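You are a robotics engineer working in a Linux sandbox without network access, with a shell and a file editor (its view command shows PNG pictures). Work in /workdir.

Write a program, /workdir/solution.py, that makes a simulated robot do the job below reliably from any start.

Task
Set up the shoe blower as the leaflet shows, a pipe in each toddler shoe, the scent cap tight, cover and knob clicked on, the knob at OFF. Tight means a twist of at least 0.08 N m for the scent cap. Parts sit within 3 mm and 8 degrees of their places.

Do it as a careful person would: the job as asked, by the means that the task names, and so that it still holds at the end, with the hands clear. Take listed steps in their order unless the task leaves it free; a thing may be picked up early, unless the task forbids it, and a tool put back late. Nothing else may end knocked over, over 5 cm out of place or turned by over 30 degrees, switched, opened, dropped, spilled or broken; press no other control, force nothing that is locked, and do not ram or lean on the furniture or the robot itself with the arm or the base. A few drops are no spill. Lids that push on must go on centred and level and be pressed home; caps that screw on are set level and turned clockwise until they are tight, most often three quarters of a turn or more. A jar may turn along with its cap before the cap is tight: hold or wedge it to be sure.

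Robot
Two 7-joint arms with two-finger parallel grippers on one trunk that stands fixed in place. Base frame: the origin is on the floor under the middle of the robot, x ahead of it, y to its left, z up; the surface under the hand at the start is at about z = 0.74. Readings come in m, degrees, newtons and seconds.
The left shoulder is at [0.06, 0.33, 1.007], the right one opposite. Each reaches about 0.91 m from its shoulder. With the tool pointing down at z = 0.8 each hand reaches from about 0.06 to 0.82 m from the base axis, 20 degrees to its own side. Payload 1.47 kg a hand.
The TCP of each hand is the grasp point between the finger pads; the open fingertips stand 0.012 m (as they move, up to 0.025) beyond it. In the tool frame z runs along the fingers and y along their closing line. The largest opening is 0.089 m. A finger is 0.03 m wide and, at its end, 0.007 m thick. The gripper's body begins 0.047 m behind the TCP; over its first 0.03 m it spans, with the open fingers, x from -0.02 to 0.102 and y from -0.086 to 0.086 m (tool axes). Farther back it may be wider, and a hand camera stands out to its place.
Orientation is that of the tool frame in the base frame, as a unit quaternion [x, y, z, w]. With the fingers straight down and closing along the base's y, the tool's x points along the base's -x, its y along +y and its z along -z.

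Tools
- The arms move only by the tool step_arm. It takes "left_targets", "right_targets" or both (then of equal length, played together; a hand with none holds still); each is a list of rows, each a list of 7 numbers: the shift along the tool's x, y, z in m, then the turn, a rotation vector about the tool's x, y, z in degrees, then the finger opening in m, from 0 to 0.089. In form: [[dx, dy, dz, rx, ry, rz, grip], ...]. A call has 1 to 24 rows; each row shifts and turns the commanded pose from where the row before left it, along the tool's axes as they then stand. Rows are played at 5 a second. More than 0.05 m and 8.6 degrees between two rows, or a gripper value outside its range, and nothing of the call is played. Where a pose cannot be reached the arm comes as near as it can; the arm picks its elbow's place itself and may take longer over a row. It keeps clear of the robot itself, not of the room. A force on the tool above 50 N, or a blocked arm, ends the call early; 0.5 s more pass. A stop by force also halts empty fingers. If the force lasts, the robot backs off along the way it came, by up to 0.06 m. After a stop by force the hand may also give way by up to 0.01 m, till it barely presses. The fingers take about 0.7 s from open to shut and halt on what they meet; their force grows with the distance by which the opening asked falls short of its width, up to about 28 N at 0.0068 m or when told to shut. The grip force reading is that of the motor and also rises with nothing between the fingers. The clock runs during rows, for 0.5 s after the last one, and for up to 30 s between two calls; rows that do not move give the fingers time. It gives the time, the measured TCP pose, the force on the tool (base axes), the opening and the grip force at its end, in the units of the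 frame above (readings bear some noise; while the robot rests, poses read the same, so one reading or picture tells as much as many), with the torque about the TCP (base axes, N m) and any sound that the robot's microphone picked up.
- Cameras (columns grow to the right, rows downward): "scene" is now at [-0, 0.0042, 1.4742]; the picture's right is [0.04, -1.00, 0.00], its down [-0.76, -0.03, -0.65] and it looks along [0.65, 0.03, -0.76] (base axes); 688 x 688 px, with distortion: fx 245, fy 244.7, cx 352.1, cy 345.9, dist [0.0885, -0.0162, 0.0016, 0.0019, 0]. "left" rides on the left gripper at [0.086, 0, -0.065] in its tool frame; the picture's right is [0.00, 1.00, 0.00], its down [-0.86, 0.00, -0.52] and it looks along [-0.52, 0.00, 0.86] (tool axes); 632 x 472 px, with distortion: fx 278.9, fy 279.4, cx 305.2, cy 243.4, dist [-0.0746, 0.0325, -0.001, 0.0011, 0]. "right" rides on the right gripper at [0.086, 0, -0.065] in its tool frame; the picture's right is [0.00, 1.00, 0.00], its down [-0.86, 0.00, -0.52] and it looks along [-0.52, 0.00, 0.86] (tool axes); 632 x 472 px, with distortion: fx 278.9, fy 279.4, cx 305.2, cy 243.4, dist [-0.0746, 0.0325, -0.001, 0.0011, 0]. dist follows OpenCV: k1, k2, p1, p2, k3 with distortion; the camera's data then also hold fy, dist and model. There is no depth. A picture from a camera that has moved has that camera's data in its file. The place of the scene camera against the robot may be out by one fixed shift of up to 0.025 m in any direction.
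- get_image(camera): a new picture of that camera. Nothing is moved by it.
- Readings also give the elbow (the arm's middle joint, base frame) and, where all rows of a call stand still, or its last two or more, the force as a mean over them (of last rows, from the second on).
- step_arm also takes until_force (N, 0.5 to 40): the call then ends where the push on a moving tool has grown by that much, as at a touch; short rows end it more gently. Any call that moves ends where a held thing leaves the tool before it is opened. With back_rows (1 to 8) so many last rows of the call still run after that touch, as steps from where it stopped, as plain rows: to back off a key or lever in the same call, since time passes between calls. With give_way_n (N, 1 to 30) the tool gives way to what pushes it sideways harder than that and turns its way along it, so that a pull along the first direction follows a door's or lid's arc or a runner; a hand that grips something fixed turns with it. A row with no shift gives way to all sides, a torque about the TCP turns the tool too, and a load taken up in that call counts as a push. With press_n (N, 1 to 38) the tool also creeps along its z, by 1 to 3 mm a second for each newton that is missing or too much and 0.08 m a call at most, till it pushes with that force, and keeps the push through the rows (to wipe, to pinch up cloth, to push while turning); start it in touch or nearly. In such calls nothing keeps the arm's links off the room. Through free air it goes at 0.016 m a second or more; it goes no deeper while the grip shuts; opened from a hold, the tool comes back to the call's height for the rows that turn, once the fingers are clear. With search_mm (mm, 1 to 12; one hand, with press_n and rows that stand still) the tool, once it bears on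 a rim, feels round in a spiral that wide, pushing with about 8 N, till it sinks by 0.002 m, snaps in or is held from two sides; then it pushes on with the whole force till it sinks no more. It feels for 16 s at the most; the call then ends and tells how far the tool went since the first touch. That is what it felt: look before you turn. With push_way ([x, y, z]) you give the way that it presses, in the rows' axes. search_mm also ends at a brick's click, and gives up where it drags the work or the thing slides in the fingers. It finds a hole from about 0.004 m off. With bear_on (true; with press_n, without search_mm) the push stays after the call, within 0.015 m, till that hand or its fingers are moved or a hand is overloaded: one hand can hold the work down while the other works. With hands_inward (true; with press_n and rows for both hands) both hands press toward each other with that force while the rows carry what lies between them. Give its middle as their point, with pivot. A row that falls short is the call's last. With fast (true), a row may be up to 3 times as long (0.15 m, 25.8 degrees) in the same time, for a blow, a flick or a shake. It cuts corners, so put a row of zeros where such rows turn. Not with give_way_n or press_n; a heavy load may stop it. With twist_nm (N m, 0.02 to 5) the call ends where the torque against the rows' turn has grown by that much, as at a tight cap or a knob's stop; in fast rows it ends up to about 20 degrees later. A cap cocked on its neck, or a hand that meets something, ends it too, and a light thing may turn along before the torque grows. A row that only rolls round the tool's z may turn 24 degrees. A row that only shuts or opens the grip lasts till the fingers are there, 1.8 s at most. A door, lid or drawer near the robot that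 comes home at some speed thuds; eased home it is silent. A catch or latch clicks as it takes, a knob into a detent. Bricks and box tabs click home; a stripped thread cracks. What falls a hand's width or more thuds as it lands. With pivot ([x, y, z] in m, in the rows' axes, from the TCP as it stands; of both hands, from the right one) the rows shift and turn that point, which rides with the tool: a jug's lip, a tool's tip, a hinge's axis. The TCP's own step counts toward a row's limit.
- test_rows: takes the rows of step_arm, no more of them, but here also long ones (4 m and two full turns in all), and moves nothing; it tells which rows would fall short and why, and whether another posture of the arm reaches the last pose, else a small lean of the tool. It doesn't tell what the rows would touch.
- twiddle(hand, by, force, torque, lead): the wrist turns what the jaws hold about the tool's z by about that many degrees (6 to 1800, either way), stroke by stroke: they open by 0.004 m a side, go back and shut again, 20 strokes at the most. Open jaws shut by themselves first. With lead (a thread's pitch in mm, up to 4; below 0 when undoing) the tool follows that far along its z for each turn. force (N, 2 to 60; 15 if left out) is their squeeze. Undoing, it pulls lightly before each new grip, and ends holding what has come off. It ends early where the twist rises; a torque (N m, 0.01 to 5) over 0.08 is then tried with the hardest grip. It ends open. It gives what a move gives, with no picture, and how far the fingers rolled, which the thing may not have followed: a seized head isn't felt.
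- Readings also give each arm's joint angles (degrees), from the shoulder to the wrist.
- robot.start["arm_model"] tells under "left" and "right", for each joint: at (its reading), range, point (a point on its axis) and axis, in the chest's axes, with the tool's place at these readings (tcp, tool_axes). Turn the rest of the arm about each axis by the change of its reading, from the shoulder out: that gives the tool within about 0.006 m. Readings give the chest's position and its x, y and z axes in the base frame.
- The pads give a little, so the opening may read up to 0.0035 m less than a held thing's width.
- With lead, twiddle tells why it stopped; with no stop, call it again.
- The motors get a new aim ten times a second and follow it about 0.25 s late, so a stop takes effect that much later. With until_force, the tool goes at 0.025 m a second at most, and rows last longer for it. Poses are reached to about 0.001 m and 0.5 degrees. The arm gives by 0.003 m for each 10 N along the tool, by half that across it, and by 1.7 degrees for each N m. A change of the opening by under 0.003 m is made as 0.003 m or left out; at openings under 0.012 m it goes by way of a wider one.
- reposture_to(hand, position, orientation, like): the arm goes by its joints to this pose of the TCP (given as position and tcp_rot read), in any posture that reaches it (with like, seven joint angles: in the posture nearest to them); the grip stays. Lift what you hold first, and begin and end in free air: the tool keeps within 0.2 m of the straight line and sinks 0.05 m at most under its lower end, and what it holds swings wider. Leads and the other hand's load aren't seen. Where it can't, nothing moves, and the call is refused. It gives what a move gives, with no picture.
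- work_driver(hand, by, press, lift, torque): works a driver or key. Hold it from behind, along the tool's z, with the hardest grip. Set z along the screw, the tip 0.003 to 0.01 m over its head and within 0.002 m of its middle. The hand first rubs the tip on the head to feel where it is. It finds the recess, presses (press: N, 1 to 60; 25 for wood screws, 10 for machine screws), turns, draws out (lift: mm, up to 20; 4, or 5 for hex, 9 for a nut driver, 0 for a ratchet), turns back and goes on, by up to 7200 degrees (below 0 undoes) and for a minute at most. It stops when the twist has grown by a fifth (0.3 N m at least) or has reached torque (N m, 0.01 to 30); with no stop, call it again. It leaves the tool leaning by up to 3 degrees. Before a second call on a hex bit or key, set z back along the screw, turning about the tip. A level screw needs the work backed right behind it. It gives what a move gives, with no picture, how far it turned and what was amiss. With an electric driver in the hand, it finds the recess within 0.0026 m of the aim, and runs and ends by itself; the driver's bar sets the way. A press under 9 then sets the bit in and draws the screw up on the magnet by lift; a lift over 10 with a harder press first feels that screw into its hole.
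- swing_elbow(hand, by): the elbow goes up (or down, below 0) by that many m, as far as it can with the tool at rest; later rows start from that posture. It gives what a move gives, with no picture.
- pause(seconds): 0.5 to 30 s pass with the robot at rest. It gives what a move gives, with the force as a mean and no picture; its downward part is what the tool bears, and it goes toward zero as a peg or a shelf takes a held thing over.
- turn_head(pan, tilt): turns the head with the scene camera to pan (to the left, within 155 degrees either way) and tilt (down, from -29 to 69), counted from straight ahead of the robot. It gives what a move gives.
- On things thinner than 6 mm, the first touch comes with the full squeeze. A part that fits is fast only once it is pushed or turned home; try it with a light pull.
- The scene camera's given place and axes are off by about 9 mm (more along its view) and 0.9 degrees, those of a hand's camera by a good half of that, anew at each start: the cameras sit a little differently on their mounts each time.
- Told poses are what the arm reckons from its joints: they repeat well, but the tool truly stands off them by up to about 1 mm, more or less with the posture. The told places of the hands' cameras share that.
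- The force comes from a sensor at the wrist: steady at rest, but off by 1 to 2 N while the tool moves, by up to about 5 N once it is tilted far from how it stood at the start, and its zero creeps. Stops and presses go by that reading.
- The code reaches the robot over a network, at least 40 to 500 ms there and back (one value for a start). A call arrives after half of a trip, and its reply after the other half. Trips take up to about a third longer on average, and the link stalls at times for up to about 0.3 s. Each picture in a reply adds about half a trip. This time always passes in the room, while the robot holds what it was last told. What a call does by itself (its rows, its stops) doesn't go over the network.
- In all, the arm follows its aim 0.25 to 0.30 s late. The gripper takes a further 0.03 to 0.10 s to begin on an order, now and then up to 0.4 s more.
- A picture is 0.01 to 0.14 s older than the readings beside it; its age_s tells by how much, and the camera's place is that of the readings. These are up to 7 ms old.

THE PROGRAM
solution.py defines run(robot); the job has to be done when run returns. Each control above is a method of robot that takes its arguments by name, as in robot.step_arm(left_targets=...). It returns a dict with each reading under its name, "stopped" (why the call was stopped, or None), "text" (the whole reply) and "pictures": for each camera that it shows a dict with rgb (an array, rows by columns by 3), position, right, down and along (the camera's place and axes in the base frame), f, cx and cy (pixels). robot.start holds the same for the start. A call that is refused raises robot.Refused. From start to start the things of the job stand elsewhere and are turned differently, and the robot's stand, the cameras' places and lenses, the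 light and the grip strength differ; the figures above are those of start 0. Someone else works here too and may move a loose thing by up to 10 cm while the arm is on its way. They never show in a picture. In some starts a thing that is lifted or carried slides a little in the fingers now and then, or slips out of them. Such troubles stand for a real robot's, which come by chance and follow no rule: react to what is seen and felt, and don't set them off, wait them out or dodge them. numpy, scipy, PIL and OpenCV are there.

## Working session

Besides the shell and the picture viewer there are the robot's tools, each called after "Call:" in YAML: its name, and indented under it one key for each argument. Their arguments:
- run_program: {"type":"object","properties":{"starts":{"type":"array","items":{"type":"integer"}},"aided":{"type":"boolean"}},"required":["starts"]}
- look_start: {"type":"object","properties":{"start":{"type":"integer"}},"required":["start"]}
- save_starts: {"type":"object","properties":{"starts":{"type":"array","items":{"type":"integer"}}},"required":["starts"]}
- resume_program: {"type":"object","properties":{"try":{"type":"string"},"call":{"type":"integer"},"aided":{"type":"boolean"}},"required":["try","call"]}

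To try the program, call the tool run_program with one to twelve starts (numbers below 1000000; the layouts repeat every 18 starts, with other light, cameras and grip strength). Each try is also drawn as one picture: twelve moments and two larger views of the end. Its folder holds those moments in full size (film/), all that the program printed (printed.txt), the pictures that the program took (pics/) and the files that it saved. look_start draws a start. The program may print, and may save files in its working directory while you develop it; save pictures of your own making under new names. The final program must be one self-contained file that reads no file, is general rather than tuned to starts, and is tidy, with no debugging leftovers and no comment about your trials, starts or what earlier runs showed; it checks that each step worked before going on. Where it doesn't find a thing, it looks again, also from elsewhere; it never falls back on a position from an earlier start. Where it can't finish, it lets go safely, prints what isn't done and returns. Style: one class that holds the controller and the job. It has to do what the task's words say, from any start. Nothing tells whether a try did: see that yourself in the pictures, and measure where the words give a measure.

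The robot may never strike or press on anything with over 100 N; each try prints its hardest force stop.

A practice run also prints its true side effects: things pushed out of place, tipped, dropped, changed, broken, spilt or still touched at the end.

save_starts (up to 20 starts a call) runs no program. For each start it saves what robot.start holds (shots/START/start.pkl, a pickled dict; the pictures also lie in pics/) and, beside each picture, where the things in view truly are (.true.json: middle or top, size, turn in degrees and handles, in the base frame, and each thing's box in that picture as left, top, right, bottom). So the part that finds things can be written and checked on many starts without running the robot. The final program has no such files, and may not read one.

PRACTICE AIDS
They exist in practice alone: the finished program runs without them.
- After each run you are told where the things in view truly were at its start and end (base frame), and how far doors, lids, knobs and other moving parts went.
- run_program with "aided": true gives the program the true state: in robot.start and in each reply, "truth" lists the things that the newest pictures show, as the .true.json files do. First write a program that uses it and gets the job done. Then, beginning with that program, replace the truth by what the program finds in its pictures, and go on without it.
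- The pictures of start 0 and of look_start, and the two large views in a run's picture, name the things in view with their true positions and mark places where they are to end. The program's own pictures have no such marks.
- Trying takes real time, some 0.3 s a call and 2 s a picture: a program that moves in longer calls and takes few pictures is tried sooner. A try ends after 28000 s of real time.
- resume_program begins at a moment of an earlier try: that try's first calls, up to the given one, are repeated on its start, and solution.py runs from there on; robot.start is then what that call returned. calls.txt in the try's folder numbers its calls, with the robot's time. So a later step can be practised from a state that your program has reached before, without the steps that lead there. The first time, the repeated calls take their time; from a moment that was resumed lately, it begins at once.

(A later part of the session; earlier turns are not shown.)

```bash
cd /workdir; cat dev/p3_vision.py
```

```text
# ---------------------------------------------------------------- pictures

BOX = block((0, 0, 0), (1, 1, 1)).triangles / MM
# Doubts in a pose: three shifts and three turns.
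LOOSE = np.repeat([8 * MM, 0.2], 3)
SLID = np.array([12 * MM, 12 * MM, 0.6 * MM, 0.015, 0.015, 0.25])


def make_view(picture):
    """An undistorted picture with the told place of its camera."""
    lens = np.array([[picture["f"], 0, picture["cx"]], [0, picture.get("fy", picture["f"]), picture["cy"]], [0, 0, 1.0]])
    height, width = picture["rgb"].shape[:2]
    u, v = cv2.initUndistortRectifyMap(lens, np.array(picture.get("dist", np.zeros(5)), float), None, lens,
                                       (width, height), cv2.CV_32FC1)
    rgb = cv2.remap(np.asarray(picture["rgb"], np.float32), u, v, cv2.INTER_CUBIC, borderMode=cv2.BORDER_REPLICATE)
    axes = Rotation.from_matrix(np.column_stack([picture["right"], picture["down"], picture["along"]])).as_matrix()
    told = pose_of(picture["position"], axes)
    valid = (u > 2) & (u < width - 3) & (v > 2) & (v < height - 3)
    valid[:3] = valid[-3:] = valid[:, :3] = valid[:, -3:] = False
    return Record(rgb=cv2.GaussianBlur(np.clip(rgb, 0, 255), (0, 0), 0.7), valid=valid, told=told, lens=lens)


def correct(view, errors):
    """Allows for a camera's errors: three shifts, three turns, two focal lengths and the picture's centre."""
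    view.pose = view.told @ twist(errors[:6])
    view.focal, view.centre = view.lens.diagonal()[:2] * (1 + errors[6:8]), view.lens[:2, 2] + errors[8:]


def settle_view(view, errors, white):
    """Completes a view with its camera's true place, its tones and the gripper's shape in it."""
    correct(view, errors)
    view.white = np.float32(white)
    view.tone = tones(view.rgb / view.white)
    blocks = [apply(view.tool, BOX * (high - low + 2) * MM + (low - 1) * MM) for low, high in hand_blocks(view.opening)]
    view.hand, clear = np.concatenate(blocks), view.valid.astype(np.uint8)
    for corners in blocks:
        pixels, depth = project(view, corners.reshape(-1, 3))
        if np.sum(depth > 5 * MM) > 3:
            cv2.fillConvexPoly(clear, cv2.convexHull(np.clip(pixels[depth > 5 * MM], -3000, 3000).astype(np.int32)), 0)
    view.clear = clear > 0
    return view


def tones(colours):
    """Two measures of hue and one of light."""
    red, green, blue = np.moveaxis(np.log(colours + 0.06, dtype=np.float32), -1, 0)
    return np.stack([red - green, blue - green, np.maximum(np.maximum(red, green), blue)], -1)


def likeness(tone, paint):
    """How well tones suit paints, from 0 to 1."""
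    red, blue, play, dark, bright = np.moveaxis(PALETTE[paint], -1, 0)
    beyond = np.maximum(np.maximum(dark - tone[..., 2], tone[..., 2] - bright), 0) / 0.12
    play = play + 0.09 * np.maximum(-1.25 - tone[..., 2], 0)
    return (1 + (((tone[..., 0] - red) ** 2 + (tone[..., 1] - blue) ** 2) / play ** 2 + beyond ** 2) ** 2 / 8) ** -1


def project(view, points):
    local = (points - view.pose[:3, 3]) @ view.pose[:3, :3]
    return local[..., :2] / np.maximum(local[..., 2:], 1e-3) * view.focal + view.centre, local[..., 2]


def shows(view, point):
    """Whether a point lies well within a picture, and near enough."""
    pixel, depth = project(view, point)
    return bool(0.05 < depth < 0.5 and np.all(np.abs(pixel - view.centre) < 0.8 * view.centre))


def lookup(image, pixels):
    """Nearest values of an image; pixels outside it take the border's."""
    column = np.clip(np.rint(pixels[..., 0]), 0, image.shape[1] - 1).astype(np.intp)
    return image[np.clip(np.rint(pixels[..., 1]), 0, image.shape[0] - 1).astype(np.intp), column]


def hidden(view, points, triangles, margin=0.8 * MM):
    """Which points lie behind any of the triangles."""
    pixels, depth = project(view, points)
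    corners, far = project(view, triangles)
    low, high = corners.min(1), corners.max(1)
    edge1, edge2 = corners[:, 1] - corners[:, 0], corners[:, 2] - corners[:, 0]
    area = edge1[:, 0] * edge2[:, 1] - edge1[:, 1] * edge2[:, 0]
    near = np.flatnonzero((far.min(1) > 5 * MM) & (area < -1e-6) & (high > pixels.min(0, initial=1e9)).all(1)
                          & (low < pixels.max(0, initial=-1e9)).all(1))
    u, v = pixels[:, :1], pixels[:, 1:]
    i, j = np.nonzero((u >= low[near, 0]) & (u <= high[near, 0]) & (v >= low[near, 1]) & (v <= high[near, 1]))
    j = near[j]
    offset = pixels[i] - corners[j, 0]
    s = (offset[:, 0] * edge2[j, 1] - offset[:, 1] * edge2[j, 0]) / area[j]
    t = (offset[:, 1] * edge1[j, 0] - offset[:, 0] * edge1[j, 1]) / area[j]
    nearness = (1 - s - t) / far[j, 0] + s / far[j, 1] + t / far[j, 2]
    covered = (s >= 0) & (t >= 0) & (s + t <= 1) & (nearness * (depth[i] - margin) > 1)
    return np.bincount(i[covered], minlength=len(points)) > 0


def outline(view, mesh, pose, screens=()):
    """The visible edge samples of a mesh: pixels, directions across them and the paints on both sides."""
    eye = apply(inverse(pose), view.pose[None, :3, 3])
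    facing = np.einsum("nsj,nj->ns", mesh.sides, eye - mesh.points) > 0
    index = np.flatnonzero((facing[:, 0] != facing[:, 1]) | (facing[:, 0] & mesh.sharp))
    points = apply(pose, mesh.points[index])
    pixels, depth = project(view, points)
    keep = lookup(view.valid, pixels) & (depth > 0.03)
    keep[keep] = ~hidden(view, points[keep], np.concatenate([apply(pose, mesh.triangles), view.hand, *screens]))
    index, points, pixels = index[keep], points[keep], pixels[keep]
    along = (project(view, points + 1e-4 * mesh.tangents[index] @ pose[:3, :3].T)[0] - pixels) / 1e-4
    return Record(local=mesh.points[index], points=points, pixels=pixels, across=unit(along) @ [[0, -1], [1, 0]],
                  coats=np.where(facing[index], mesh.coats[index], ANY),
                  weight=np.minimum(np.linalg.norm(along, axis=1) * mesh.length[index], 6.0))


def colour_steps(view, line, reach):
    """The strongest steps in colour across each edge sample: their offsets in pixels and their credit."""
    offsets = np.arange(-reach - 3, reach + 3.1)
    grid = line.pixels[:, None] + offsets[:, None] * line.across[:, None]
    sideways = (line.across @ [[0, -1], [1, 0]])[:, None]
    strip = sum(cv2.remap(view.rgb, (grid + k * sideways).astype(np.float32), None, cv2.INTER_LINEAR,
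                          borderMode=cv2.BORDER_REPLICATE) for k in (-1.3, 0, 1.3)) / 3
    slope = np.linalg.norm(strip[:, 2:] - strip[:, :-2], axis=2) / 2
    before, middle, after = slope[:, 1:-3], slope[:, 2:-2], slope[:, 3:-1]
    place = offsets[3:-3] + np.clip((before - after) / np.minimum(before + after - 2 * middle, -1e-6) / 2, -0.5, 0.5)
    credit = (middle >= before) * (middle > after) * middle ** 2 / (middle ** 2 + 3.5 ** 2)
    tone = tones(strip / view.white)
    credit *= (0.2 + 0.8 * likeness(tone[:, 5:-1], line.coats[:, :1])) * (0.2 + 0.8 * likeness(tone[:, 1:-5], line.coats[:, 1:]))
    best = np.argsort(-credit, axis=1)[:, :4]
    return np.take_along_axis(place, best, 1), np.take_along_axis(credit, best, 1)


def motion_across(view, line, pivot):
    """Pixels that the samples move across their edges for a shift and a turn about the pivot."""
    local = (line.points - view.pose[:3, 3]) @ view.pose[:3, :3]
    lateral = line.across * view.focal / local[:, 2:]
    push = np.column_stack([lateral, -np.sum(lateral * local[:, :2], 1) / local[:, 2]]) @ view.pose[:3, :3].T
    return np.column_stack([push, np.cross(line.points - pivot, push)])


def step_toward(rows, blur, doubt, drift):
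    """The change of some values that draws edge samples onto the steps near them.

    rows hold the samples' motions for each value, their weights and their steps; drift is the change made so far.
    """
    motion, weight, places, credit = map(np.concatenate, zip(*rows))
    stiffness, change = np.diag(1 / np.square(doubt)), np.zeros(len(doubt))
    for narrowing in (1.0, 1.0, 0.8, 0.8, 0.6, 0.6):
        share = credit * np.exp(-0.5 * ((places - (motion @ change)[:, None]) / (blur * narrowing)) ** 2)
        total = share.sum(1) + 1e-9
        weighted = motion.T * (weight / (6 * blur ** 2) * total / (total + 0.25))
        change = np.linalg.solve(weighted @ motion + stiffness, weighted @ ((share * places).sum(1) / total) - stiffness @ drift)
    return change


def fit(mesh, pose, views, screens, doubt, blurs=(4.0, 2.0, 1.0), axes=np.eye(3)):
    """Moves a mesh until its edges lie on the pictures' edges.

    screens are triangles that may hide it; doubt is that in the first pose, along and about the given axes.
    """
    first, middle, axes = pose, mesh.skin.mean(0, keepdims=True), np.kron(np.eye(2), axes)
    for blur in blurs:
        pivot = apply(pose, middle)[0]
        lines = [(view, outline(view, mesh, pose, screens)) for view in views]
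        rows = [(motion_across(view, line, pivot) @ axes, line.weight, *colour_steps(view, line, int(2.5 * blur) + 1))
                for view, line in lines if len(line.weight)]
        if rows:
            drift = np.r_[pivot - apply(first, middle)[0], Rotation.from_matrix(pose[:3, :3] @ first[:3, :3].T).as_rotvec()]
            pose = shift(pivot) @ twist(axes @ step_toward(rows, blur, doubt, drift @ axes)) @ shift(-pivot) @ pose
    return pose


def agreement(mesh, pose, views, screens):
    """How well the pictures bear out a pose, from 0 to 1."""
    edges, seen, colour, skin = 0.0, 1e-9, 0.0, 1e-9
    every = slice(None, None, len(mesh.skin) // 250 + 1)
    points, normals, paints = apply(pose, mesh.skin[every]), mesh.normals[every] @ pose[:3, :3].T, mesh.paints[every]
    for view in views:
        line = outline(view, mesh, pose, screens)
        if len(line.weight) == 0:
            continue
        places, credit = colour_steps(view, line, 3)
        edges += line.weight @ np.max(credit * np.exp(-0.5 * (places / 1.2) ** 2), 1)
        seen += line.weight.sum()
        pixels, depth = project(view, points)
        weight = np.sum(normals * unit(view.pose[:3, 3] - points), 1) * lookup(view.valid, pixels) * (paints != ANY) / depth ** 2
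        shown = np.flatnonzero((weight > 0) & (depth > 0.03))
        shown = shown[~hidden(view, points[shown], np.concatenate([apply(pose, mesh.triangles), view.hand, *screens]))]
        colour += weight[shown] @ likeness(lookup(view.tone, pixels[shown]), paints[shown])
        skin += weight[shown].sum()
    return edges / (seen + 60) * np.sqrt(colour / skin)


def paint_peaks(views, paint, radius, low, high, most):
    """Places in a box that several pictures show in one paint, the best first."""
    grid = np.stack(np.meshgrid(*[np.arange(a, b, 5 * MM) for a, b in zip(low, high)], indexing="ij"), -1)
    votes, voters = np.zeros((2,) + grid.shape[:3], np.float32)
    for view in views:
        pixels, depth = project(view, grid)
        seen = lookup(view.clear, pixels) & (depth > 0.05) & (depth < 0.6)
        votes += seen * lookup(likeness(view.tone, paint), pixels)
        voters += seen
    share, width = (votes / (voters + 1)) ** 2, radius / (10 * MM)
    strength = gaussian_filter(share, width) - gaussian_filter(share, 2.5 * width)
    peaks = (strength == maximum_filter(strength, 2 * int(width) + 3)) & (strength > 0.01)
    return grid[peaks][np.argsort(-strength[peaks])[:most]]


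def rough_scores(mesh, poses, views, width=3.5 * MM):
    """A quick, forgiving score for many poses: the right paint inside the outline and another colour outside it."""
    edge, every = slice(None, None, len(mesh.points) // 500 + 1), slice(None, None, len(mesh.skin) // 70 + 1)
    points, sides, coats = mesh.points[edge], mesh.sides[edge], mesh.coats[edge]
    skin, normals, paints = mesh.skin[every], mesh.normals[every], mesh.paints[every]
    sums = np.zeros((4, len(poses)))
    for view in views:
        eyes = apply(inverse(poses), view.pose[None, :3, 3])[:, 0]

        def pixels_of(which, local):
            pixels, depth = project(view, np.einsum("nij,nj->ni", poses[which, :3, :3], local) + poses[which, :3, 3])
            return pixels, lookup(view.clear, pixels) * (depth > 0.03) * 0.3 / np.maximum(depth, 0.15)

        facing = np.einsum("pj,nsj->pns", eyes, sides, optimize=True) > np.einsum("nsj,nj->ns", sides, points)
        which, index = np.nonzero(facing[..., 0] != facing[..., 1])
        ray, out = unit(points[index] - eyes[which]), sides[index].sum(1)
        out = unit(out - ray * np.sum(out * ray, 1, keepdims=True)) * width
        (inner, weight), (outer, _) = pixels_of(which, points[index] - out), pixels_of(which, points[index] + out)
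        step = np.sum((lookup(view.rgb, inner) - lookup(view.rgb, outer)) ** 2, 1)
        coat = coats[index, facing[which, index, 1].astype(int)]
        value = likeness(lookup(view.tone, inner), coat) * step / (step + 20.0 ** 2)
        value *= 1 - 0.6 * likeness(lookup(view.tone, outer), coat) * (coat != ANY)
        sums[:2] += [np.bincount(which, w, len(poses)) for w in (weight * value, weight)]
        which, index = np.nonzero((eyes @ normals.T > np.sum(normals * skin, 1)) & (paints != ANY))
        pixels, weight = pixels_of(which, skin[index] - normals[index] * MM)
        sums[2:] += [np.bincount(which, w, len(poses)) for w in (weight * likeness(lookup(view.tone, pixels), paints[index]), weight)]
    return (sums[0] / (sums[1] + 20) + 0.1) * sums[2] / (sums[3] + 15)


def likely_poses(kind, views, low, high, most):
    """Rough poses of things of one kind within a box whose bottom is the table, the likeliest first."""
    random = np.random.default_rng(0)
    anchors = paint_peaks(views, kind.paint, kind.radius, low, high, 2 * most + 6)
    if len(anchors) == 0:
        return []
    poses = np.concatenate(shift(anchors)[:, None, None] @ kind.rests)
    middle = kind.mesh.skin.mean(0)
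    for keep, play in ((8, 1.0), (6, 0.7), (5, 0.5), (4, 0.3), (4, 0.0)):
        height = apply(poses, kind.hull)[..., 2].min(-1) - low[2]
        aloft = height > 30 * MM
        poses[..., 2, 3] += np.where(aloft, 0, np.clip(height, 0, 8 * MM) - height)
        scores = rough_scores(kind.mesh, poses.reshape(-1, 4, 4), views).reshape(aloft.shape) * np.where(aloft, 0.7, 1)
        best = np.argsort(-scores.max(1))[:keep * (most + 1)]
        poses = np.take_along_axis(poses[best], np.argsort(-scores[best])[:, :4, None, None], 1)
        if play:
            changes = random.normal(size=(64, 6)) * play * np.repeat([4 * MM, 0.12], 3)
            changes[:4] = 0
            poses = np.tile(poses, (1, 16, 1, 1)) @ shift(middle) @ twist(changes) @ shift(-middle)
    return poses[:, 0]


def turned_to_marks(kind, pose, views):
    """Of the poses with the same outline, the one whose light and dark marks the pictures show."""
    poses = pose @ kind.lookalikes
    credit = np.zeros(len(poses))
    for view, (light, dark, normal, contrast) in product(views, kind.marks):
        (light, _), (dark, depth) = project(view, apply(poses, light)), project(view, apply(poses, dark))
        facing = poses[:, :3, :3] @ normal @ unit(view.pose[:3, 3] - pose[:3, 3])
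        weight = np.maximum(facing - 0.25, 0) * lookup(view.clear, light).all(1) * lookup(view.clear, dark).all(1) / depth[:, 0] ** 2
        pale = lookup(view.rgb[..., 1], light).mean(1) if light.size else 0.2 * view.white[1]
        ratio = (pale + 8) / (lookup(view.rgb[..., 1], dark).mean(1) + 8)
        credit += weight * np.tanh((np.log(ratio) / contrast - 1) / 3)
    return poses[np.argmax(credit)]


def levelled(kind, pose):
    """The pose turned about the part's middle until its most upright axis is plumb."""
    axis = pose[:3, np.argmax(np.abs(pose[2, :3]))]
    middle = apply(pose, kind.mesh.skin).mean(0)
    return shift(middle) @ pose_of(np.zeros(3), turn_onto(axis * np.sign(axis[2]), UP)) @ shift(-middle) @ pose


def refined(kind, pose, views, screens):
    """The best fit near a rough pose, and its score."""
    tries = []
    wide = (8.0, 5.0, 3.0, 1.5, 1.0)
    for start, blurs in ((pose, (3.0, 1.5, 1.0)), (pose, wide), (levelled(kind, pose), wide[1:])):
        end = fit(kind.mesh, start, views, screens, LOOSE, blurs)
        tries.append((agreement(kind.mesh, end, views, screens), end))
    return max(tries, key=lambda entry: entry[0])


def without(view, things):
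    """The view with these things blotted out."""
    blot = np.zeros(view.clear.shape, np.uint8)
    for thing in things:
        pixels, depth = project(view, apply(thing.pose, thing.kind.mesh.skin))
        column, row = np.rint(pixels[lookup(view.valid, pixels) & (depth > 0.03)]).astype(int).T
        blot[row, column] = 1
    blot = cv2.erode(cv2.dilate(blot, np.ones((11, 11), np.uint8)), np.ones((9, 9), np.uint8))
    return Record(**{**vars(view), "clear": view.clear & (blot == 0)})


def screens_of(things):
    return [apply(thing.pose, thing.kind.mesh.triangles) for thing in things]


def sunk_into(kind, pose, thing):
    """The share of a part's top and sides that would lie in another thing."""
    points = apply(inverse(thing.pose) @ pose, kind.mesh.skin[kind.mesh.normals @ pose[2, :3] > -0.5][::6])
    distance, nearest = thing.kind.tree.query(points)
    depth = np.sum((thing.kind.mesh.skin[nearest] - points) * thing.kind.mesh.normals[nearest], 1)
    return np.mean((depth > -1.5 * MM) & (distance < np.maximum(4 * MM, 1.5 * depth)))


def seek(kind, views, low, high, known, wanted):
    """Finds up to so many things of one kind within a box, besides the known things."""
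    found = []
    while len(found) < wanted:
        count, alike = len(found), [thing for thing in known + found if kind.paint in thing.kind.mesh.paints]
        screens = screens_of(known + found)
        rough = likely_poses(kind, [without(view, alike) for view in views], low, high, wanted - count)
        fits = [fit(kind.mesh, pose, views, screens, LOOSE) for pose in rough
                if all(sunk_into(kind, pose, thing) < 0.5 for thing in alike)]
        scores = np.array([agreement(kind.mesh, pose, views, screens) for pose in fits])
        for index in np.argsort(-scores):
            if len(found) < wanted and all(sunk_into(kind, fits[index], thing) < 0.2 for thing in known + found):
                score, pose = refined(kind, fits[index], views, screens_of(known + found))
                if score < kind.least * (1.3 if len(found) > count else 1):
                    break
                found.append(Record(kind=kind, pose=turned_to_marks(kind, pose, views), score=score))
        if len(found) == count:
            break
    return found
```

```bash
cd /workdir; cat dev/p4_things.py dev/p5_plan.py
```

```text
# ---------------------------------------------------------------- the blower and its parts

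SPIGOTS, CUPS = (150, 55, -55, -150), (0, -58, -116, -174)
NECK, SHAFT, SLOT = (62, -20), (62, -140), (62, 125)
DECK, SHOE_X = 45, -123
TABLE, MAT = 0.74, 6 * MM


def blower_mesh():
    rounding = [(55.2 + 4.7 * np.cos(a), 205.1 + 4.7 * np.cos(a), 40.3 + 4.7 * np.sin(a)) for a in np.radians([0, 30, 60, 90])]
    body = casing([(59.9, 209.8, 6), *rounding, (0, 0, DECK)], CREAM, (31.4, 0), 6 * MM)
    spigots = [lathe([(10.85, DECK), (10.85, 62.4), (9.5, 64.7), (0, 64.7)], BLACK, (0, y)) for y in SPIGOTS]
    neck = lathe([(16.45, DECK), (16.45, 70.7), (12.45, 70.7), (12.45, DECK)], BLACK, NECK)
    slot = casing([(10.8, 43.7, DECK), (10.8, 43.7, 72), (7.6, 40.5, 72), (7.6, 40.5, DECK)], BLACK, SLOT)
    side = [(-41.4, 0), (-45.1, 16.8), (-65.3, 26), (-105.9, 26), (-154, 33.6), (-190.9, 27.3), (-204.8, 0)]
    sole = np.array(side + [(x, -y) for x, y in side[-2:0:-1]])
    outlines = [stroke(sole + (0, y), 6.4, 4.1, PINK if y > 0 else SKY) for y in SPIGOTS]
    return joined(body, neck, slot, *spigots, *outlines)


def reach_of(opening):
    """How far the finger tips stand beyond the tool's centre."""
    return np.sqrt(0.055 ** 2 - (opening / 2 - 0.0085) ** 2) - 0.0297


def hand_blocks(opening):
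    """The fingers, their links and the gripper's body as boxes in the tool frame."""
    half, end = opening / 2 / MM, reach_of(opening) / MM
    finger = ((15, 0, 7, 0, 42), (10, 7, 13, 12, 42), (15, -2, 20, 36, 56), (17, 0, 32, 49, 75),
              (15, 25, 42 - 0.11 * half, 57 + 0.18 * half, 85), (12, 25, 52 - 0.22 * half, 65 + 0.3 * half, 100))
    boxes = [((-x, side * (half + inner), end - back), (x, side * (half + outer), end - front))
             for side in (1, -1) for x, inner, outer, front, back in finger]
    return np.sort(boxes + [((-37, -52, -160), (37, 52, -47))], axis=1)


def tips_mesh(opening):
    """The finger tips as the hand's camera sees them against the room."""
    half, end = opening / 2 / MM, reach_of(opening) / MM
    mesh = joined(*[loft([oblong(x, y, end - back, (0, side * (half + out)))
                          for x, y, out, back in ((10.4, 7, 4.9, 36), (14.55, 3.85, 3.7, 1.6), (0, 0, 3.7, 1.6))], BLACK)
                    for side in (1, -1)])
    mesh.sharp[:] = False
    return mesh


def pipe_mesh():
    """A U of tube: its bar runs from the origin along -x, the plug stands below the origin and the nozzle below the far end."""
    plug = [(np.eye(4), radius, z) for radius, z in ((0, -41.5), (10.7, -41.5), (10.7, -25), (13.9, -25), (13.9, -20), (10.5, -20))]
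    bends = [(shift(x, 0, -15) @ spin(1, -first - angle) @ shift(15, 0, 0), 10.5, 0)
             for x, first in ((-15, 0), (-70, 90)) for angle in range(0, 91, 15)]
    nozzle = [(shift(-85, 0, 0) @ spin(1, 180), radius, z) for radius, z in ((10.5, 35.5), (10.5, 43), (7.3, 49.5), (5.9, 71), (0, 71))]
    rings = [apply(frame, circle(radius, z, corners=20)) for frame, radius, z in plug + bends + nozzle]
    return loft(rings, [GREY] * (len(rings) - 5) + [ORANGE] * 4)


def shoe_mesh(paint):
    """A shoe with its toe toward +x."""
    rings = np.array([mirrored(np.column_stack(ring)) for ring in (
        ((-77.5, -72, -53.5, -28, -2, 28, 55, 73, 77.5), (0, 13, 18.5, 21, 24.5, 28, 22, 9, 0), [0] * 9),
        ((-78.5, -73.5, -53.5, -28, -2, 28, 56, 75, 78), (0, 13.5, 20, 20, 23.5, 27.5, 24, 11, 0), (8.5, 8, 8, 10, 10, 10, 9, 10, 10)),
        ((-76, -70.5, -54, -30, -4, 26, 51, 70, 73), (0, 12.5, 19.5, 21, 22.5, 26, 21.5, 10.5, 0), (28, 28, 26, 28, 28, 24, 21, 20, 19)),
        ((-73, -68, -54, -34, -10, 8, 22, 31, 33), (0, 12, 17, 17, 16, 14.5, 11, 6, 0), (48, 47, 44, 44, 46, 43, 39, 38, 38)),
        ((-71, -67, -54, -33.5, -14, -12, -16, -18, -19), (0, 12, 18.5, 19, 13, 14, 10, 5.5, 0), (53, 53, 49, 46, 52, 55, 57.5, 59.5, 60)))])
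    body = loft([rings[0] * (1, 0, 1), *rings, rings[-1] * (0.5, 0, 0) + (-20, 0, 25)], [ANY, WHITE, paint, paint, paint, ANY], 4 * MM)
    body.sharp = (body.coats[:, 0] != body.coats[:, 1]) & ((body.points[:, 2] < 0.03) | (body.points[:, 0] > -0.02))
    return joined(body, cord(np.roll(rings[-1], 8, 0)[:17], 2.3, WHITE))


def filter_mesh():
    profile = ((0, 0, -6.8), (34.7, 17.6, -6.8), (39.9, 22.4, -6.8), (39.9, 22.4, 6.8), (34.7, 17.6, 6.8), (0, 0, 6.8))
    return loft([np.roll(oblong(*ring), 1, 1) for ring in profile], [WHITE, AZURE, AZURE, AZURE, WHITE])


def make_kind(name, mesh, count=1, paint=ANY, anchors=((0, 0, 0),), radius=12, leans=((0, 0), (90, 0)), period=180, least=0.3,
              lookalikes=(np.eye(4),), marks=()):
    """A kind of part and how to find it.

    anchors are points amid the paint that it is sought by, leans are turns about x and y that it may rest at, and
    marks (light points, dark points, their normal, their contrast) tell its lookalike poses apart.
    """
    headings = spin(2, np.arange(0, period, 15))[:, None]
    rests = np.array([np.concatenate(headings @ spin(0, x) @ spin(1, y) @ shift(np.multiply(anchors, -MM))) for x, y in leans])
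    corners = mesh.triangles.reshape(-1, 3)
    ways = np.array([way for way in product((-1, -0.4, 0, 0.4, 1), repeat=3) if any(way)])
    return Record(name=name, mesh=mesh, count=count, paint=paint, radius=radius * MM, rests=rests, least=least,
                  lookalikes=np.array(lookalikes), hull=corners[np.unique(np.argmax(corners @ ways.T, 0))], tree=cKDTree(mesh.skin),
                  marks=[(np.multiply(light, MM), np.multiply(dark, MM), normal, contrast) for light, dark, normal, contrast in marks])


def lattice(xs, ys, zs):
    return np.array(list(product(xs, ys, zs)), float)


BLOWER = make_kind("blower", blower_mesh())
CARTRIDGE = make_kind("cartridge", lathe([(0, -21), (11.8, -21), (11.8, 21), (0, 21)], GREEN), 1, GREEN, lattice([0], [0], [-8, 0, 8]),
                      least=0.35)
FILTER = make_kind("filter", filter_mesh(), 1, AZURE, lattice([0], range(-32, 33, 16), [14]), leans=((0, 0), (0, 90), (0, -90)), least=0.25)
KNOB = make_kind("knob", lathe([(0, -9.7), (16, -9.7), (14.8, 9.7), (0, 9.7)], RED), 1, RED, period=360,
                 lookalikes=np.concatenate(spin(0, [0, 180])[:, None] @ spin(2, np.arange(0, 360, 1.5))),
                 marks=[(lattice(range(4, 14), (-0.7, 0, 0.7), [10]), lattice(range(4, 12), (-6, 6), [9.7]), UP, 0.2)])
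CAP = make_kind("cap", lathe([(0, -15), (20, -15), (20, 15), (0, 15)], GREEN), 1, GREEN, radius=18, least=0.35,
                lookalikes=spin(0, [0, 180]), marks=[(circle(18.7, -15), circle(13, -15), -UP, 0.15)])
COVER = make_kind("cover", block((-13.9, -46.9, -14.5), (13.9, 46.9, 14.5), SLATE), 1, SLATE, lattice([0], range(-32, 33, 16), [0]), 16,
                  leans=[(0, 0)], least=0.4, lookalikes=spin(1, [0, 90, 180, 270]),
                  marks=[(lattice((-5, 0, 5), np.arange(-31.5, 32, 7), [14.5]), lattice((-5, 0, 5), range(-35, 36, 7), [14.5]), UP, 0.06),
                         (np.zeros((0, 3)), lattice((-5, 0, 5), range(-35, 36, 7), [-14.5]), -UP, 0.6)])
RISER = make_kind("riser", lathe([(11.2, -25), (15, -25), (15, 25), (11.2, 25), (11.2, -25)], [CREAM, CREAM, CREAM, ANY]), 4, CREAM,
                  lattice([0], [0], [-8, 0, 8]), 15, least=0.4)
RED_SHOE, BLUE_SHOE = (make_kind(name, shoe_mesh(paint), 2, paint, lattice((0, 15, 30, 45), [0], [27]), 28,
                                 ((0, 0), (90, 0), (-90, 0)), 360, 0.23) for name, paint in (("red shoe", RED), ("blue shoe", BLUE)))
PIPE = make_kind("pipe", pipe_mesh(), 4, ORANGE, [(-85, 0, -52)], 9, list(product((0, -30, 30, -60, 60, -90, 90), (0, 20, -20))), 360)
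TRAY = make_kind("tray", joined(block((-299.3, -199.7, 0), (29.2, 29, 8), ANY, 5 * MM),
                                *[lathe([(15, 8), (15, 45), (11.5, 45), (11.5, 8)], [GREY, GREY, ANY], (0, y)) for y in CUPS]))
PARTS = (RED_SHOE, BLUE_SHOE, RISER, FILTER, CAP, CARTRIDGE, KNOB, PIPE, COVER)


def spot_blower(view):
    """The blower's rough pose, from the pink and blue outlines on its mat, and how well they match."""
    def sharpened(warmth):
        return (gaussian_filter(warmth, 1.6) - gaussian_filter(warmth, 5)).astype(np.float32)

    cell, half, mesh = 3 * MM, 80, BLOWER.mesh
    grid = np.stack(np.meshgrid(np.arange(0.1, 1.1, cell), np.arange(-0.7, 0.7, cell), [TABLE + MAT], indexing="ij"), -1)[:, :, 0]
    pixels, depth = project(view, grid)
    tone = lookup(view.tone, pixels)
    warmth = sharpened(np.clip(tone[..., 0] - tone[..., 1], -0.4, 0.4) * lookup(view.clear, pixels) * (depth > 0.05))
    energy = cv2.matchTemplate(warmth ** 2, np.ones((2 * half + 1,) * 2, np.float32), cv2.TM_CCORR)
    printed, best = np.isin(mesh.paints, (PINK, SKY)), (-1.0, None)
    for yaw in range(-60, 61, 3):
        frame = spin(2, yaw) @ shift(-SHOE_X * MM, 0, 0)
        row, column = np.rint(apply(frame, mesh.skin[printed])[:, :2] / cell + half).astype(int).T
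        pattern = np.zeros((2 * half + 1,) * 2)
        pattern[row, column] = np.where(mesh.paints[printed] == PINK, 1, -1)
        pattern = sharpened(pattern)
        matches = cv2.matchTemplate(warmth, pattern / np.linalg.norm(pattern), cv2.TM_CCORR) / np.sqrt(energy + 0.013)
        _, match, _, (column, row) = cv2.minMaxLoc(matches)
        if match > best[0]:
            best = (match, shift(*grid[row + half, column + half, :2], TABLE) @ frame)
    return best


def spot_tray(views, things):
    """The tray, from the pipes that still stand in its cups; a list of one or none."""
    screens, tries = screens_of(things), []
    standing = [thing.pose for thing in things if thing.kind is PIPE and tilt_of(thing.pose) < 5]
    for pipe, y in product(standing[:2], CUPS):
        pose = shift(*pipe[:2, 3], TABLE) @ spin(2, yaw_of(pipe)) @ shift(0, -y * MM, 0)
        pose = fit(TRAY.mesh, pose, views, screens, SLID, (6.0, 3.0, 1.5))
        tries.append(Record(kind=TRAY, pose=pose, score=agreement(TRAY.mesh, pose, views, screens)))
    return sorted((tray for tray in tries if tray.score > TRAY.least), key=lambda tray: -tray.score)[:1]


def deck_colour(views, pose):
    """The colour of the blower's top, which serves as white."""
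    points, colours = apply(pose, lattice((22, 28, 34, 40), range(-195, 196, 10), [DECK]) * MM), []
    for view in views:
        pixels, depth = project(view, points)
        colours.append(lookup(view.rgb, pixels)[lookup(view.clear, pixels) & (depth > 0.05)])
    return np.percentile(np.concatenate(colours), 65, axis=0)


def calibrate(views, errors, pose, blurs, screens=()):
    """Finds a camera's errors (of its place and lens), and where the blower stands, from its edges and the finger tips'."""
    doubt = np.r_[[10 * MM] * 3, [0.012] * 3, 0.01, 0.01, 2.5, 2.5, 0.05, 0.05, 0.1 * MM, 2e-4, 2e-4, 0.01]
    first, values = shift(*pose[:2, 3], TABLE) @ spin(2, yaw_of(pose)), np.r_[errors, np.zeros(6)]
    for blur in blurs:
        pose, rows = first @ twist(values[10:]), []
        for view in views:
            correct(view, values[:10])
            bare = Record(**{**vars(view), "hand": view.hand[:0]})
            lines = [(outline(view, BLOWER.mesh, pose, screens), 1)]
            lines += [(outline(bare, tips_mesh(view.opening), view.tool), 0)] * (blur < 5)
            for line, fixed in lines:
                if len(line.weight):
                    motion = np.c_[-motion_across(view, line, view.pose[:3, 3]) @ np.kron(np.eye(2), view.pose[:3, :3]),
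                                   (line.pixels - view.centre) * line.across, line.across,
                                   motion_across(view, line, pose[:3, 3]) @ np.kron(np.eye(2), pose[:3, :3]) * fixed]
                    rows.append((motion, line.weight, *colour_steps(view, line, int(2.5 * blur) + 1)))
        values += step_toward(rows, blur, doubt, values)
    return values[:10], first @ twist(values[10:])

# ---------------------------------------------------------------- grasps

PITCHES = (-40, -30, -20, -10, 0, 10, 20, 30)
ROUND = spin(2, np.arange(0, 360, 15))
HALF_TURN = spin(2, [0, 180])
STAND_OFF, HOVER = 0.07, 0.04


def pinch(frame, width, flaw, pitch=0.0, slide=0.0, depth=0.0, spare=12):
    """A grasp across the frame's y axis, with finger tips that end so deep beyond its origin."""
    pose = frame @ hand_at((0, 0, 0), 0, pitch) @ shift(-slide * MM, 0, depth * MM - reach_of(width * MM))
    return Record(pose=pose, width=width * MM, opening=min((width + spare) * MM, OPEN), flaw=flaw + (pitch / 40) ** 2)


def upright_pinches(width, low, slide, pitches=PITCHES, frames=(np.eye(4),)):
    """Grasps about a part's z axis whose lowest corner is at a given height; slide moves that corner toward the axis."""
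    sines = np.sin(np.radians(pitches))
    return [pinch(frame @ shift(0, 0, (low + (15 - slide * abs(sine)) * abs(sine)) * MM), width, 0, pitch, slide * sine)
            for frame in frames for pitch, sine in zip(pitches, sines)]


def shoe_pinches():
    return [pinch(shift(x * MM, 0, 0.026) @ spin(2, heading) @ spin(0, roll), 44, flaw + (roll / 14) ** 2, pitch, depth=10, spare=20)
            for (x, flaw), heading, roll, pitch in product(((-20, 0), (-45, 1.5), (5, 1)), (0, 180), (-38, -27, -14, 0, 14, 27, 38), (-45, -30, -15, 0, 15, 30))]


def pipe_pinches():
    bar = [pinch(shift(x * MM, 0, 0) @ spin(2, heading) @ spin(0, roll), 21, flaw + (heading == 0) + (roll / 45) ** 2, pitch, depth=depth)
           for (x, flaw), heading, (roll, depth), pitch in product(
               ((-28, 0), (-55, 1)), (0, 180), [(roll, 9 - abs(roll) / 15) for roll in range(-90, 91, 15)], (-30, -15, 0, 15))]
    leg = [pinch(shift(-0.085, 0, -0.036) @ spin(2, heading), 21, 1.5, pitch, slide=-3 * np.sign(pitch))
           for heading, pitch in product((90, -90), (-75, -65, -55, 55, 65))]
    return bar + leg


def teach(kind, grasps, twins, stances=(np.eye(4),), turns=(0,)):
    """Gives a kind its grasps, its symmetries and the poses in which it can be set down at the origin."""
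    kind.grasps, kind.twins = grasps, np.array(twins)
    kind.stances = [shift(0, 0, -apply(stance, kind.hull)[:, 2].min()) @ spin(2, turn) @ stance for stance in stances for turn in turns]


END_FOR_END = spin(0, [0, 180])[:, None]
EVERY_30 = range(0, 360, 30)
ACROSS = (spin(2, 90),)
teach(CARTRIDGE, upright_pinches(23.6, 6.5, 14) + upright_pinches(23.6, -16, -3, (-50, -60, -70)), np.concatenate(END_FOR_END @ ROUND))
teach(RISER, upright_pinches(30, 0, 10) + upright_pinches(30, -14, 0, (-50, -60, -70)), np.concatenate(END_FOR_END @ ROUND))
teach(FILTER, upright_pinches(13.6, 7, 0, frames=ACROSS) + upright_pinches(79.8, 7, 10) + upright_pinches(79.8, -19, -8, (-55, -65)),
      np.concatenate(END_FOR_END @ HALF_TURN), turns=range(0, 180, 30))
teach(KNOB, upright_pinches(31, -6.5, 14, frames=ROUND) + upright_pinches(31, -7, 8, (-55, -65), ROUND[::2]), [np.eye(4)],
      (np.eye(4), spin(1, 90)), EVERY_30)
teach(CAP, upright_pinches(40, -7, 10) + upright_pinches(40, -12, 0, (-55, -65, -115, -125)), ROUND, (np.eye(4), spin(1, 90)), EVERY_30)
teach(COVER, upright_pinches(27.8, -4, 0, frames=ACROSS) + upright_pinches(27.8, -9, 0, (-45, -55), spin(1, [0, 180]) @ ACROSS[0])
      + upright_pinches(29, -9, 0, (-45, -55), spin(1, 90) @ spin(2, [90, -90])), HALF_TURN, (np.eye(4), spin(0, 90)), EVERY_30)
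teach(PIPE, pipe_pinches(), [np.eye(4)], spin(0, [90, -90]) @ shift(0.04, 0, 0.02), range(0, 360, 45))
for shoe in (RED_SHOE, BLUE_SHOE):
    teach(shoe, shoe_pinches(), [np.eye(4)], turns=range(0, 360, 45))


# ---------------------------------------------------------------- room to move

BEHIND_FINGERS = np.array([((75, -25, -100), (110, 25, -62)), ((-58, -25, -120), (-33, 25, -83))])
CORNERS = np.array(list(product((0, 1), repeat=3)))
DETOURS = [(0.0, ()), *product((0.0, 0.04, 0.09, 0.16), ((0.5,), (0.15, 0.85), (0.0, 0.5, 1.0), (0.0, 0.25, 0.5, 0.75, 1.0)))]
LEAFLET = apply(shift(0.116, 0, 0.114) @ spin(1, 30), lattice([0], range(-210, 211, 10), range(0, 330, 10)) * MM)
FURNITURE = np.r_[LEAFLET, block((114, -234, 0), (290, 234, 112), spacing=8 * MM).skin, lattice(range(-212, -28, 8), range(-212, 213, 8), [6]) * MM]


def scene_of(things):
    """Points on everything that the hands must keep clear of; the finger tips may brush the mat and the tray."""
    points = np.concatenate([SHOULDER["left"][None] * UP] + [
        apply(thing.pose, np.r_[thing.kind.mesh.skin, FURNITURE] if thing.kind is BLOWER else thing.kind.mesh.skin[::3]) for thing in things])
    points[points[:, 2] < TABLE + 9 * MM, 2] -= 3 * MM
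    return Record(points=points, tree=cKDTree(points))


def clearances(tools, opening, points, floor=TABLE, far=0.03):
    """For each tool pose, how far each box of the gripper stays from the points and from the floor."""
    boxes = np.r_[hand_blocks(opening), BEHIND_FINGERS] * MM
    corners = apply(tools, (boxes[:, :1] + CORNERS * (boxes[:, 1:] - boxes[:, :1])).reshape(-1, 3))
    points = points[np.all((points > corners.min((0, 1)) - far) & (points < corners.max((0, 1)) + far), 1)]
    floors = np.where(boxes[:, 1, 2] > reach_of(opening) - 0.02, floor - 3 * MM, TABLE + 0.01)
    least = np.minimum(corners[..., 2].reshape(len(tools), -1, 8).min(-1) - floors, far)
    local = apply(inverse(tools).astype(np.float32), points.astype(np.float32))
    which, index = np.nonzero(np.all((local > boxes.min((0, 1)) - far) & (local < boxes.max((0, 1)) + far), -1))
    local = local[which, index]
    for box, (low, high) in enumerate(boxes):
        np.minimum.at(least[:, box], which, np.linalg.norm(np.maximum(np.maximum(low - local, local - high), 0), axis=1))
    return least


def arm_clearance(chain, scene):
    """How far the arm's links stay from the scene and the table."""
    points = np.concatenate([chain[..., 1:-1, :] + share * np.diff(chain[..., 1:, :], axis=-2) for share in (0, 0.33, 0.67)], -2)
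    return np.minimum(scene.tree.query(points, distance_upper_bound=0.15)[0], points[..., 2] - TABLE).min(-1) - 0.05


def strains(hand, tools, scene):
    """The least strain with which an arm reaches each tool pose."""
    joints, strain = postures(hand, tools, 8.0)
    best, strain = joints[np.arange(len(tools)), strain.argmin(1)], strain.min(1)
    usable = np.isfinite(strain)
    strain[usable] += np.where(arm_clearance(forward(hand, best[usable])[1], scene) > 0.012, 0, np.inf)
    return strain


def efforts(tools, opening, scene, floor=TABLE, hands=HANDS):
    """For each hand, how hard it is to come to each tool pose, work there and leave; infinite where it can't."""
    effort = np.tile(np.where(tools[:, 2, 2] < -0.1, 0.0, np.inf), (len(hands), 1))
    for poses, weight in ((tools, 3.0), (shift(0, 0, 1.5 * HOVER) @ tools, 0.0), (tools @ shift(0, 0, -STAND_OFF), 0.0)):
        for row, hand in zip(effort, hands):
            index = np.flatnonzero(np.isfinite(row))
            row[index] += strains(hand, poses[index], scene) / 3 if len(index) else 0
        index = np.flatnonzero(np.isfinite(effort.min(0)))
        for some in np.array_split(index, len(index) // 40 + 1) if len(index) else ():
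            room = clearances(poses[some], opening, scene.points, floor, 0.01)
            effort[:, some] += np.where(room.min(1) > 1.5 * MM, weight * np.sum((1 - room / 0.01) ** 2, 1), np.inf)
    return effort


def grasp_efforts(kind, pose, scene):
    """The efforts of a part's grasps at one pose, by hand, twin and grasp."""
    tools = pose @ kind.twins[:, None] @ np.array([grasp.pose for grasp in kind.grasps])
    openings = np.array([grasp.opening for grasp in kind.grasps])
    floor = np.clip(apply(pose, kind.hull)[:, 2].min(), TABLE, TABLE + 8 * MM)
    effort = np.full((2,) + tools.shape[:2], np.inf)
    for opening in np.unique(openings):
        chosen = np.broadcast_to(openings == opening, tools.shape[:2])
        effort[:, chosen] = efforts(tools[chosen], opening, scene, floor)
    return effort


def first_carry(thing, goals, stations, scene):
    """The first carry of the cheapest way to bring a part to one of its goals, setting it down at stations if need be."""
    kind, carry = thing.kind, 3.0 + np.array([grasp.flaw for grasp in thing.kind.grasps])
    here, there = grasp_efforts(kind, thing.pose, scene), [grasp_efforts(kind, goal.pose, scene) for goal in goals]
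    places, onward = goals, np.array([goal.flaw for goal in goals])
    if np.min(here.min(1) + np.min(there, 2) + carry) > 7.5:
        places, there = goals + stations, there + [grasp_efforts(kind, station.pose, scene) for station in stations]
        least = np.min(there, 2)
        links = np.min(least[:, None] + least + carry, (2, 3))[len(goals):]
        onward = np.r_[onward, np.full(len(stations), np.inf)]
        for _ in range(2):
            onward[len(goals):] = np.min(links + onward, 1)
    total = here.min(1) + np.min(there, 2) + carry + onward[:, None, None]
    place, side, grasp = np.unravel_index(total.argmin(), total.shape)
    return Record(cost=total.min(), thing=thing, hand=HANDS[side], grasp=kind.grasps[grasp], place=places[place],
                  start=thing.pose @ kind.twins[here[side, :, grasp].argmin()],
                  end=places[place].pose @ kind.twins[there[place][side, :, grasp].argmin()])


def drawn_to(hand, joints, position):
    """Joint angles near these that bring the tool to a position."""
    weights = np.array([1, 1, 1, 1, 0.4, 0.4, 0.1])
    for _ in range(5):
        places = forward(hand, joints + np.r_[np.zeros((1, 7)), np.diag(weights)])[0][:, :3, 3]
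        slopes = (places[1:] - places[0]).T
        step = slopes.T @ np.linalg.solve(slopes @ slopes.T + 1e-6 * np.eye(3), position - places[0])
        joints = np.clip(joints + weights * step, LOWEST + 3, HIGHEST - 3)
    return joints


def joint_path(hand, first, last, height, shares):
    """Postures from the first to the last, by way of some that hold the tool so much above the higher end."""
    a, b = forward(hand, [first, last])[0][:, :3, 3]
    return [first, *[drawn_to(hand, first + share * (last - first), np.r_[a[:2] + share * (b - a)[:2], max(a[2], b[2]) + height])
                     for share in shares], last]


def is_free(hand, path, opening, load, scene):
    """Whether the arm, the gripper and its load stay clear along a path; near its ends they may be as close as they are there."""
    pieces = [np.linspace(a, b, int(np.abs(b - a).max() / 3) + 6) for a, b in zip(path, path[1:])]
    for piece in pieces:
        places = forward(hand, piece)[0][:, :3, 3]
        astray = np.linalg.norm(places - np.linspace(places[0], places[-1], len(places)), axis=1)
        if astray.max() > 0.15 or places[:, 2].min() < min(places[0, 2], places[-1, 2]) - 0.035:
            return False
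    tools, chain = forward(hand, np.concatenate(pieces))
    rooms = [arm_clearance(chain, scene), clearances(tools, opening, scene.points).min(1)]
    if len(load):
        points = apply(tools, load)
        rooms.append(np.minimum(scene.tree.query(points, distance_upper_bound=0.03)[0], points[..., 2] - TABLE - 8 * MM).min(1))
    gone = [np.linalg.norm(tools[:, :3, 3] - tools[end, :3, 3], axis=1) for end in (0, -1)]
    return all(np.all(room > np.minimum(0.025, np.minimum(room[0] + 0.2 * gone[0], room[-1] + 0.2 * gone[1]) - 3 * MM)) for room in rooms)
```

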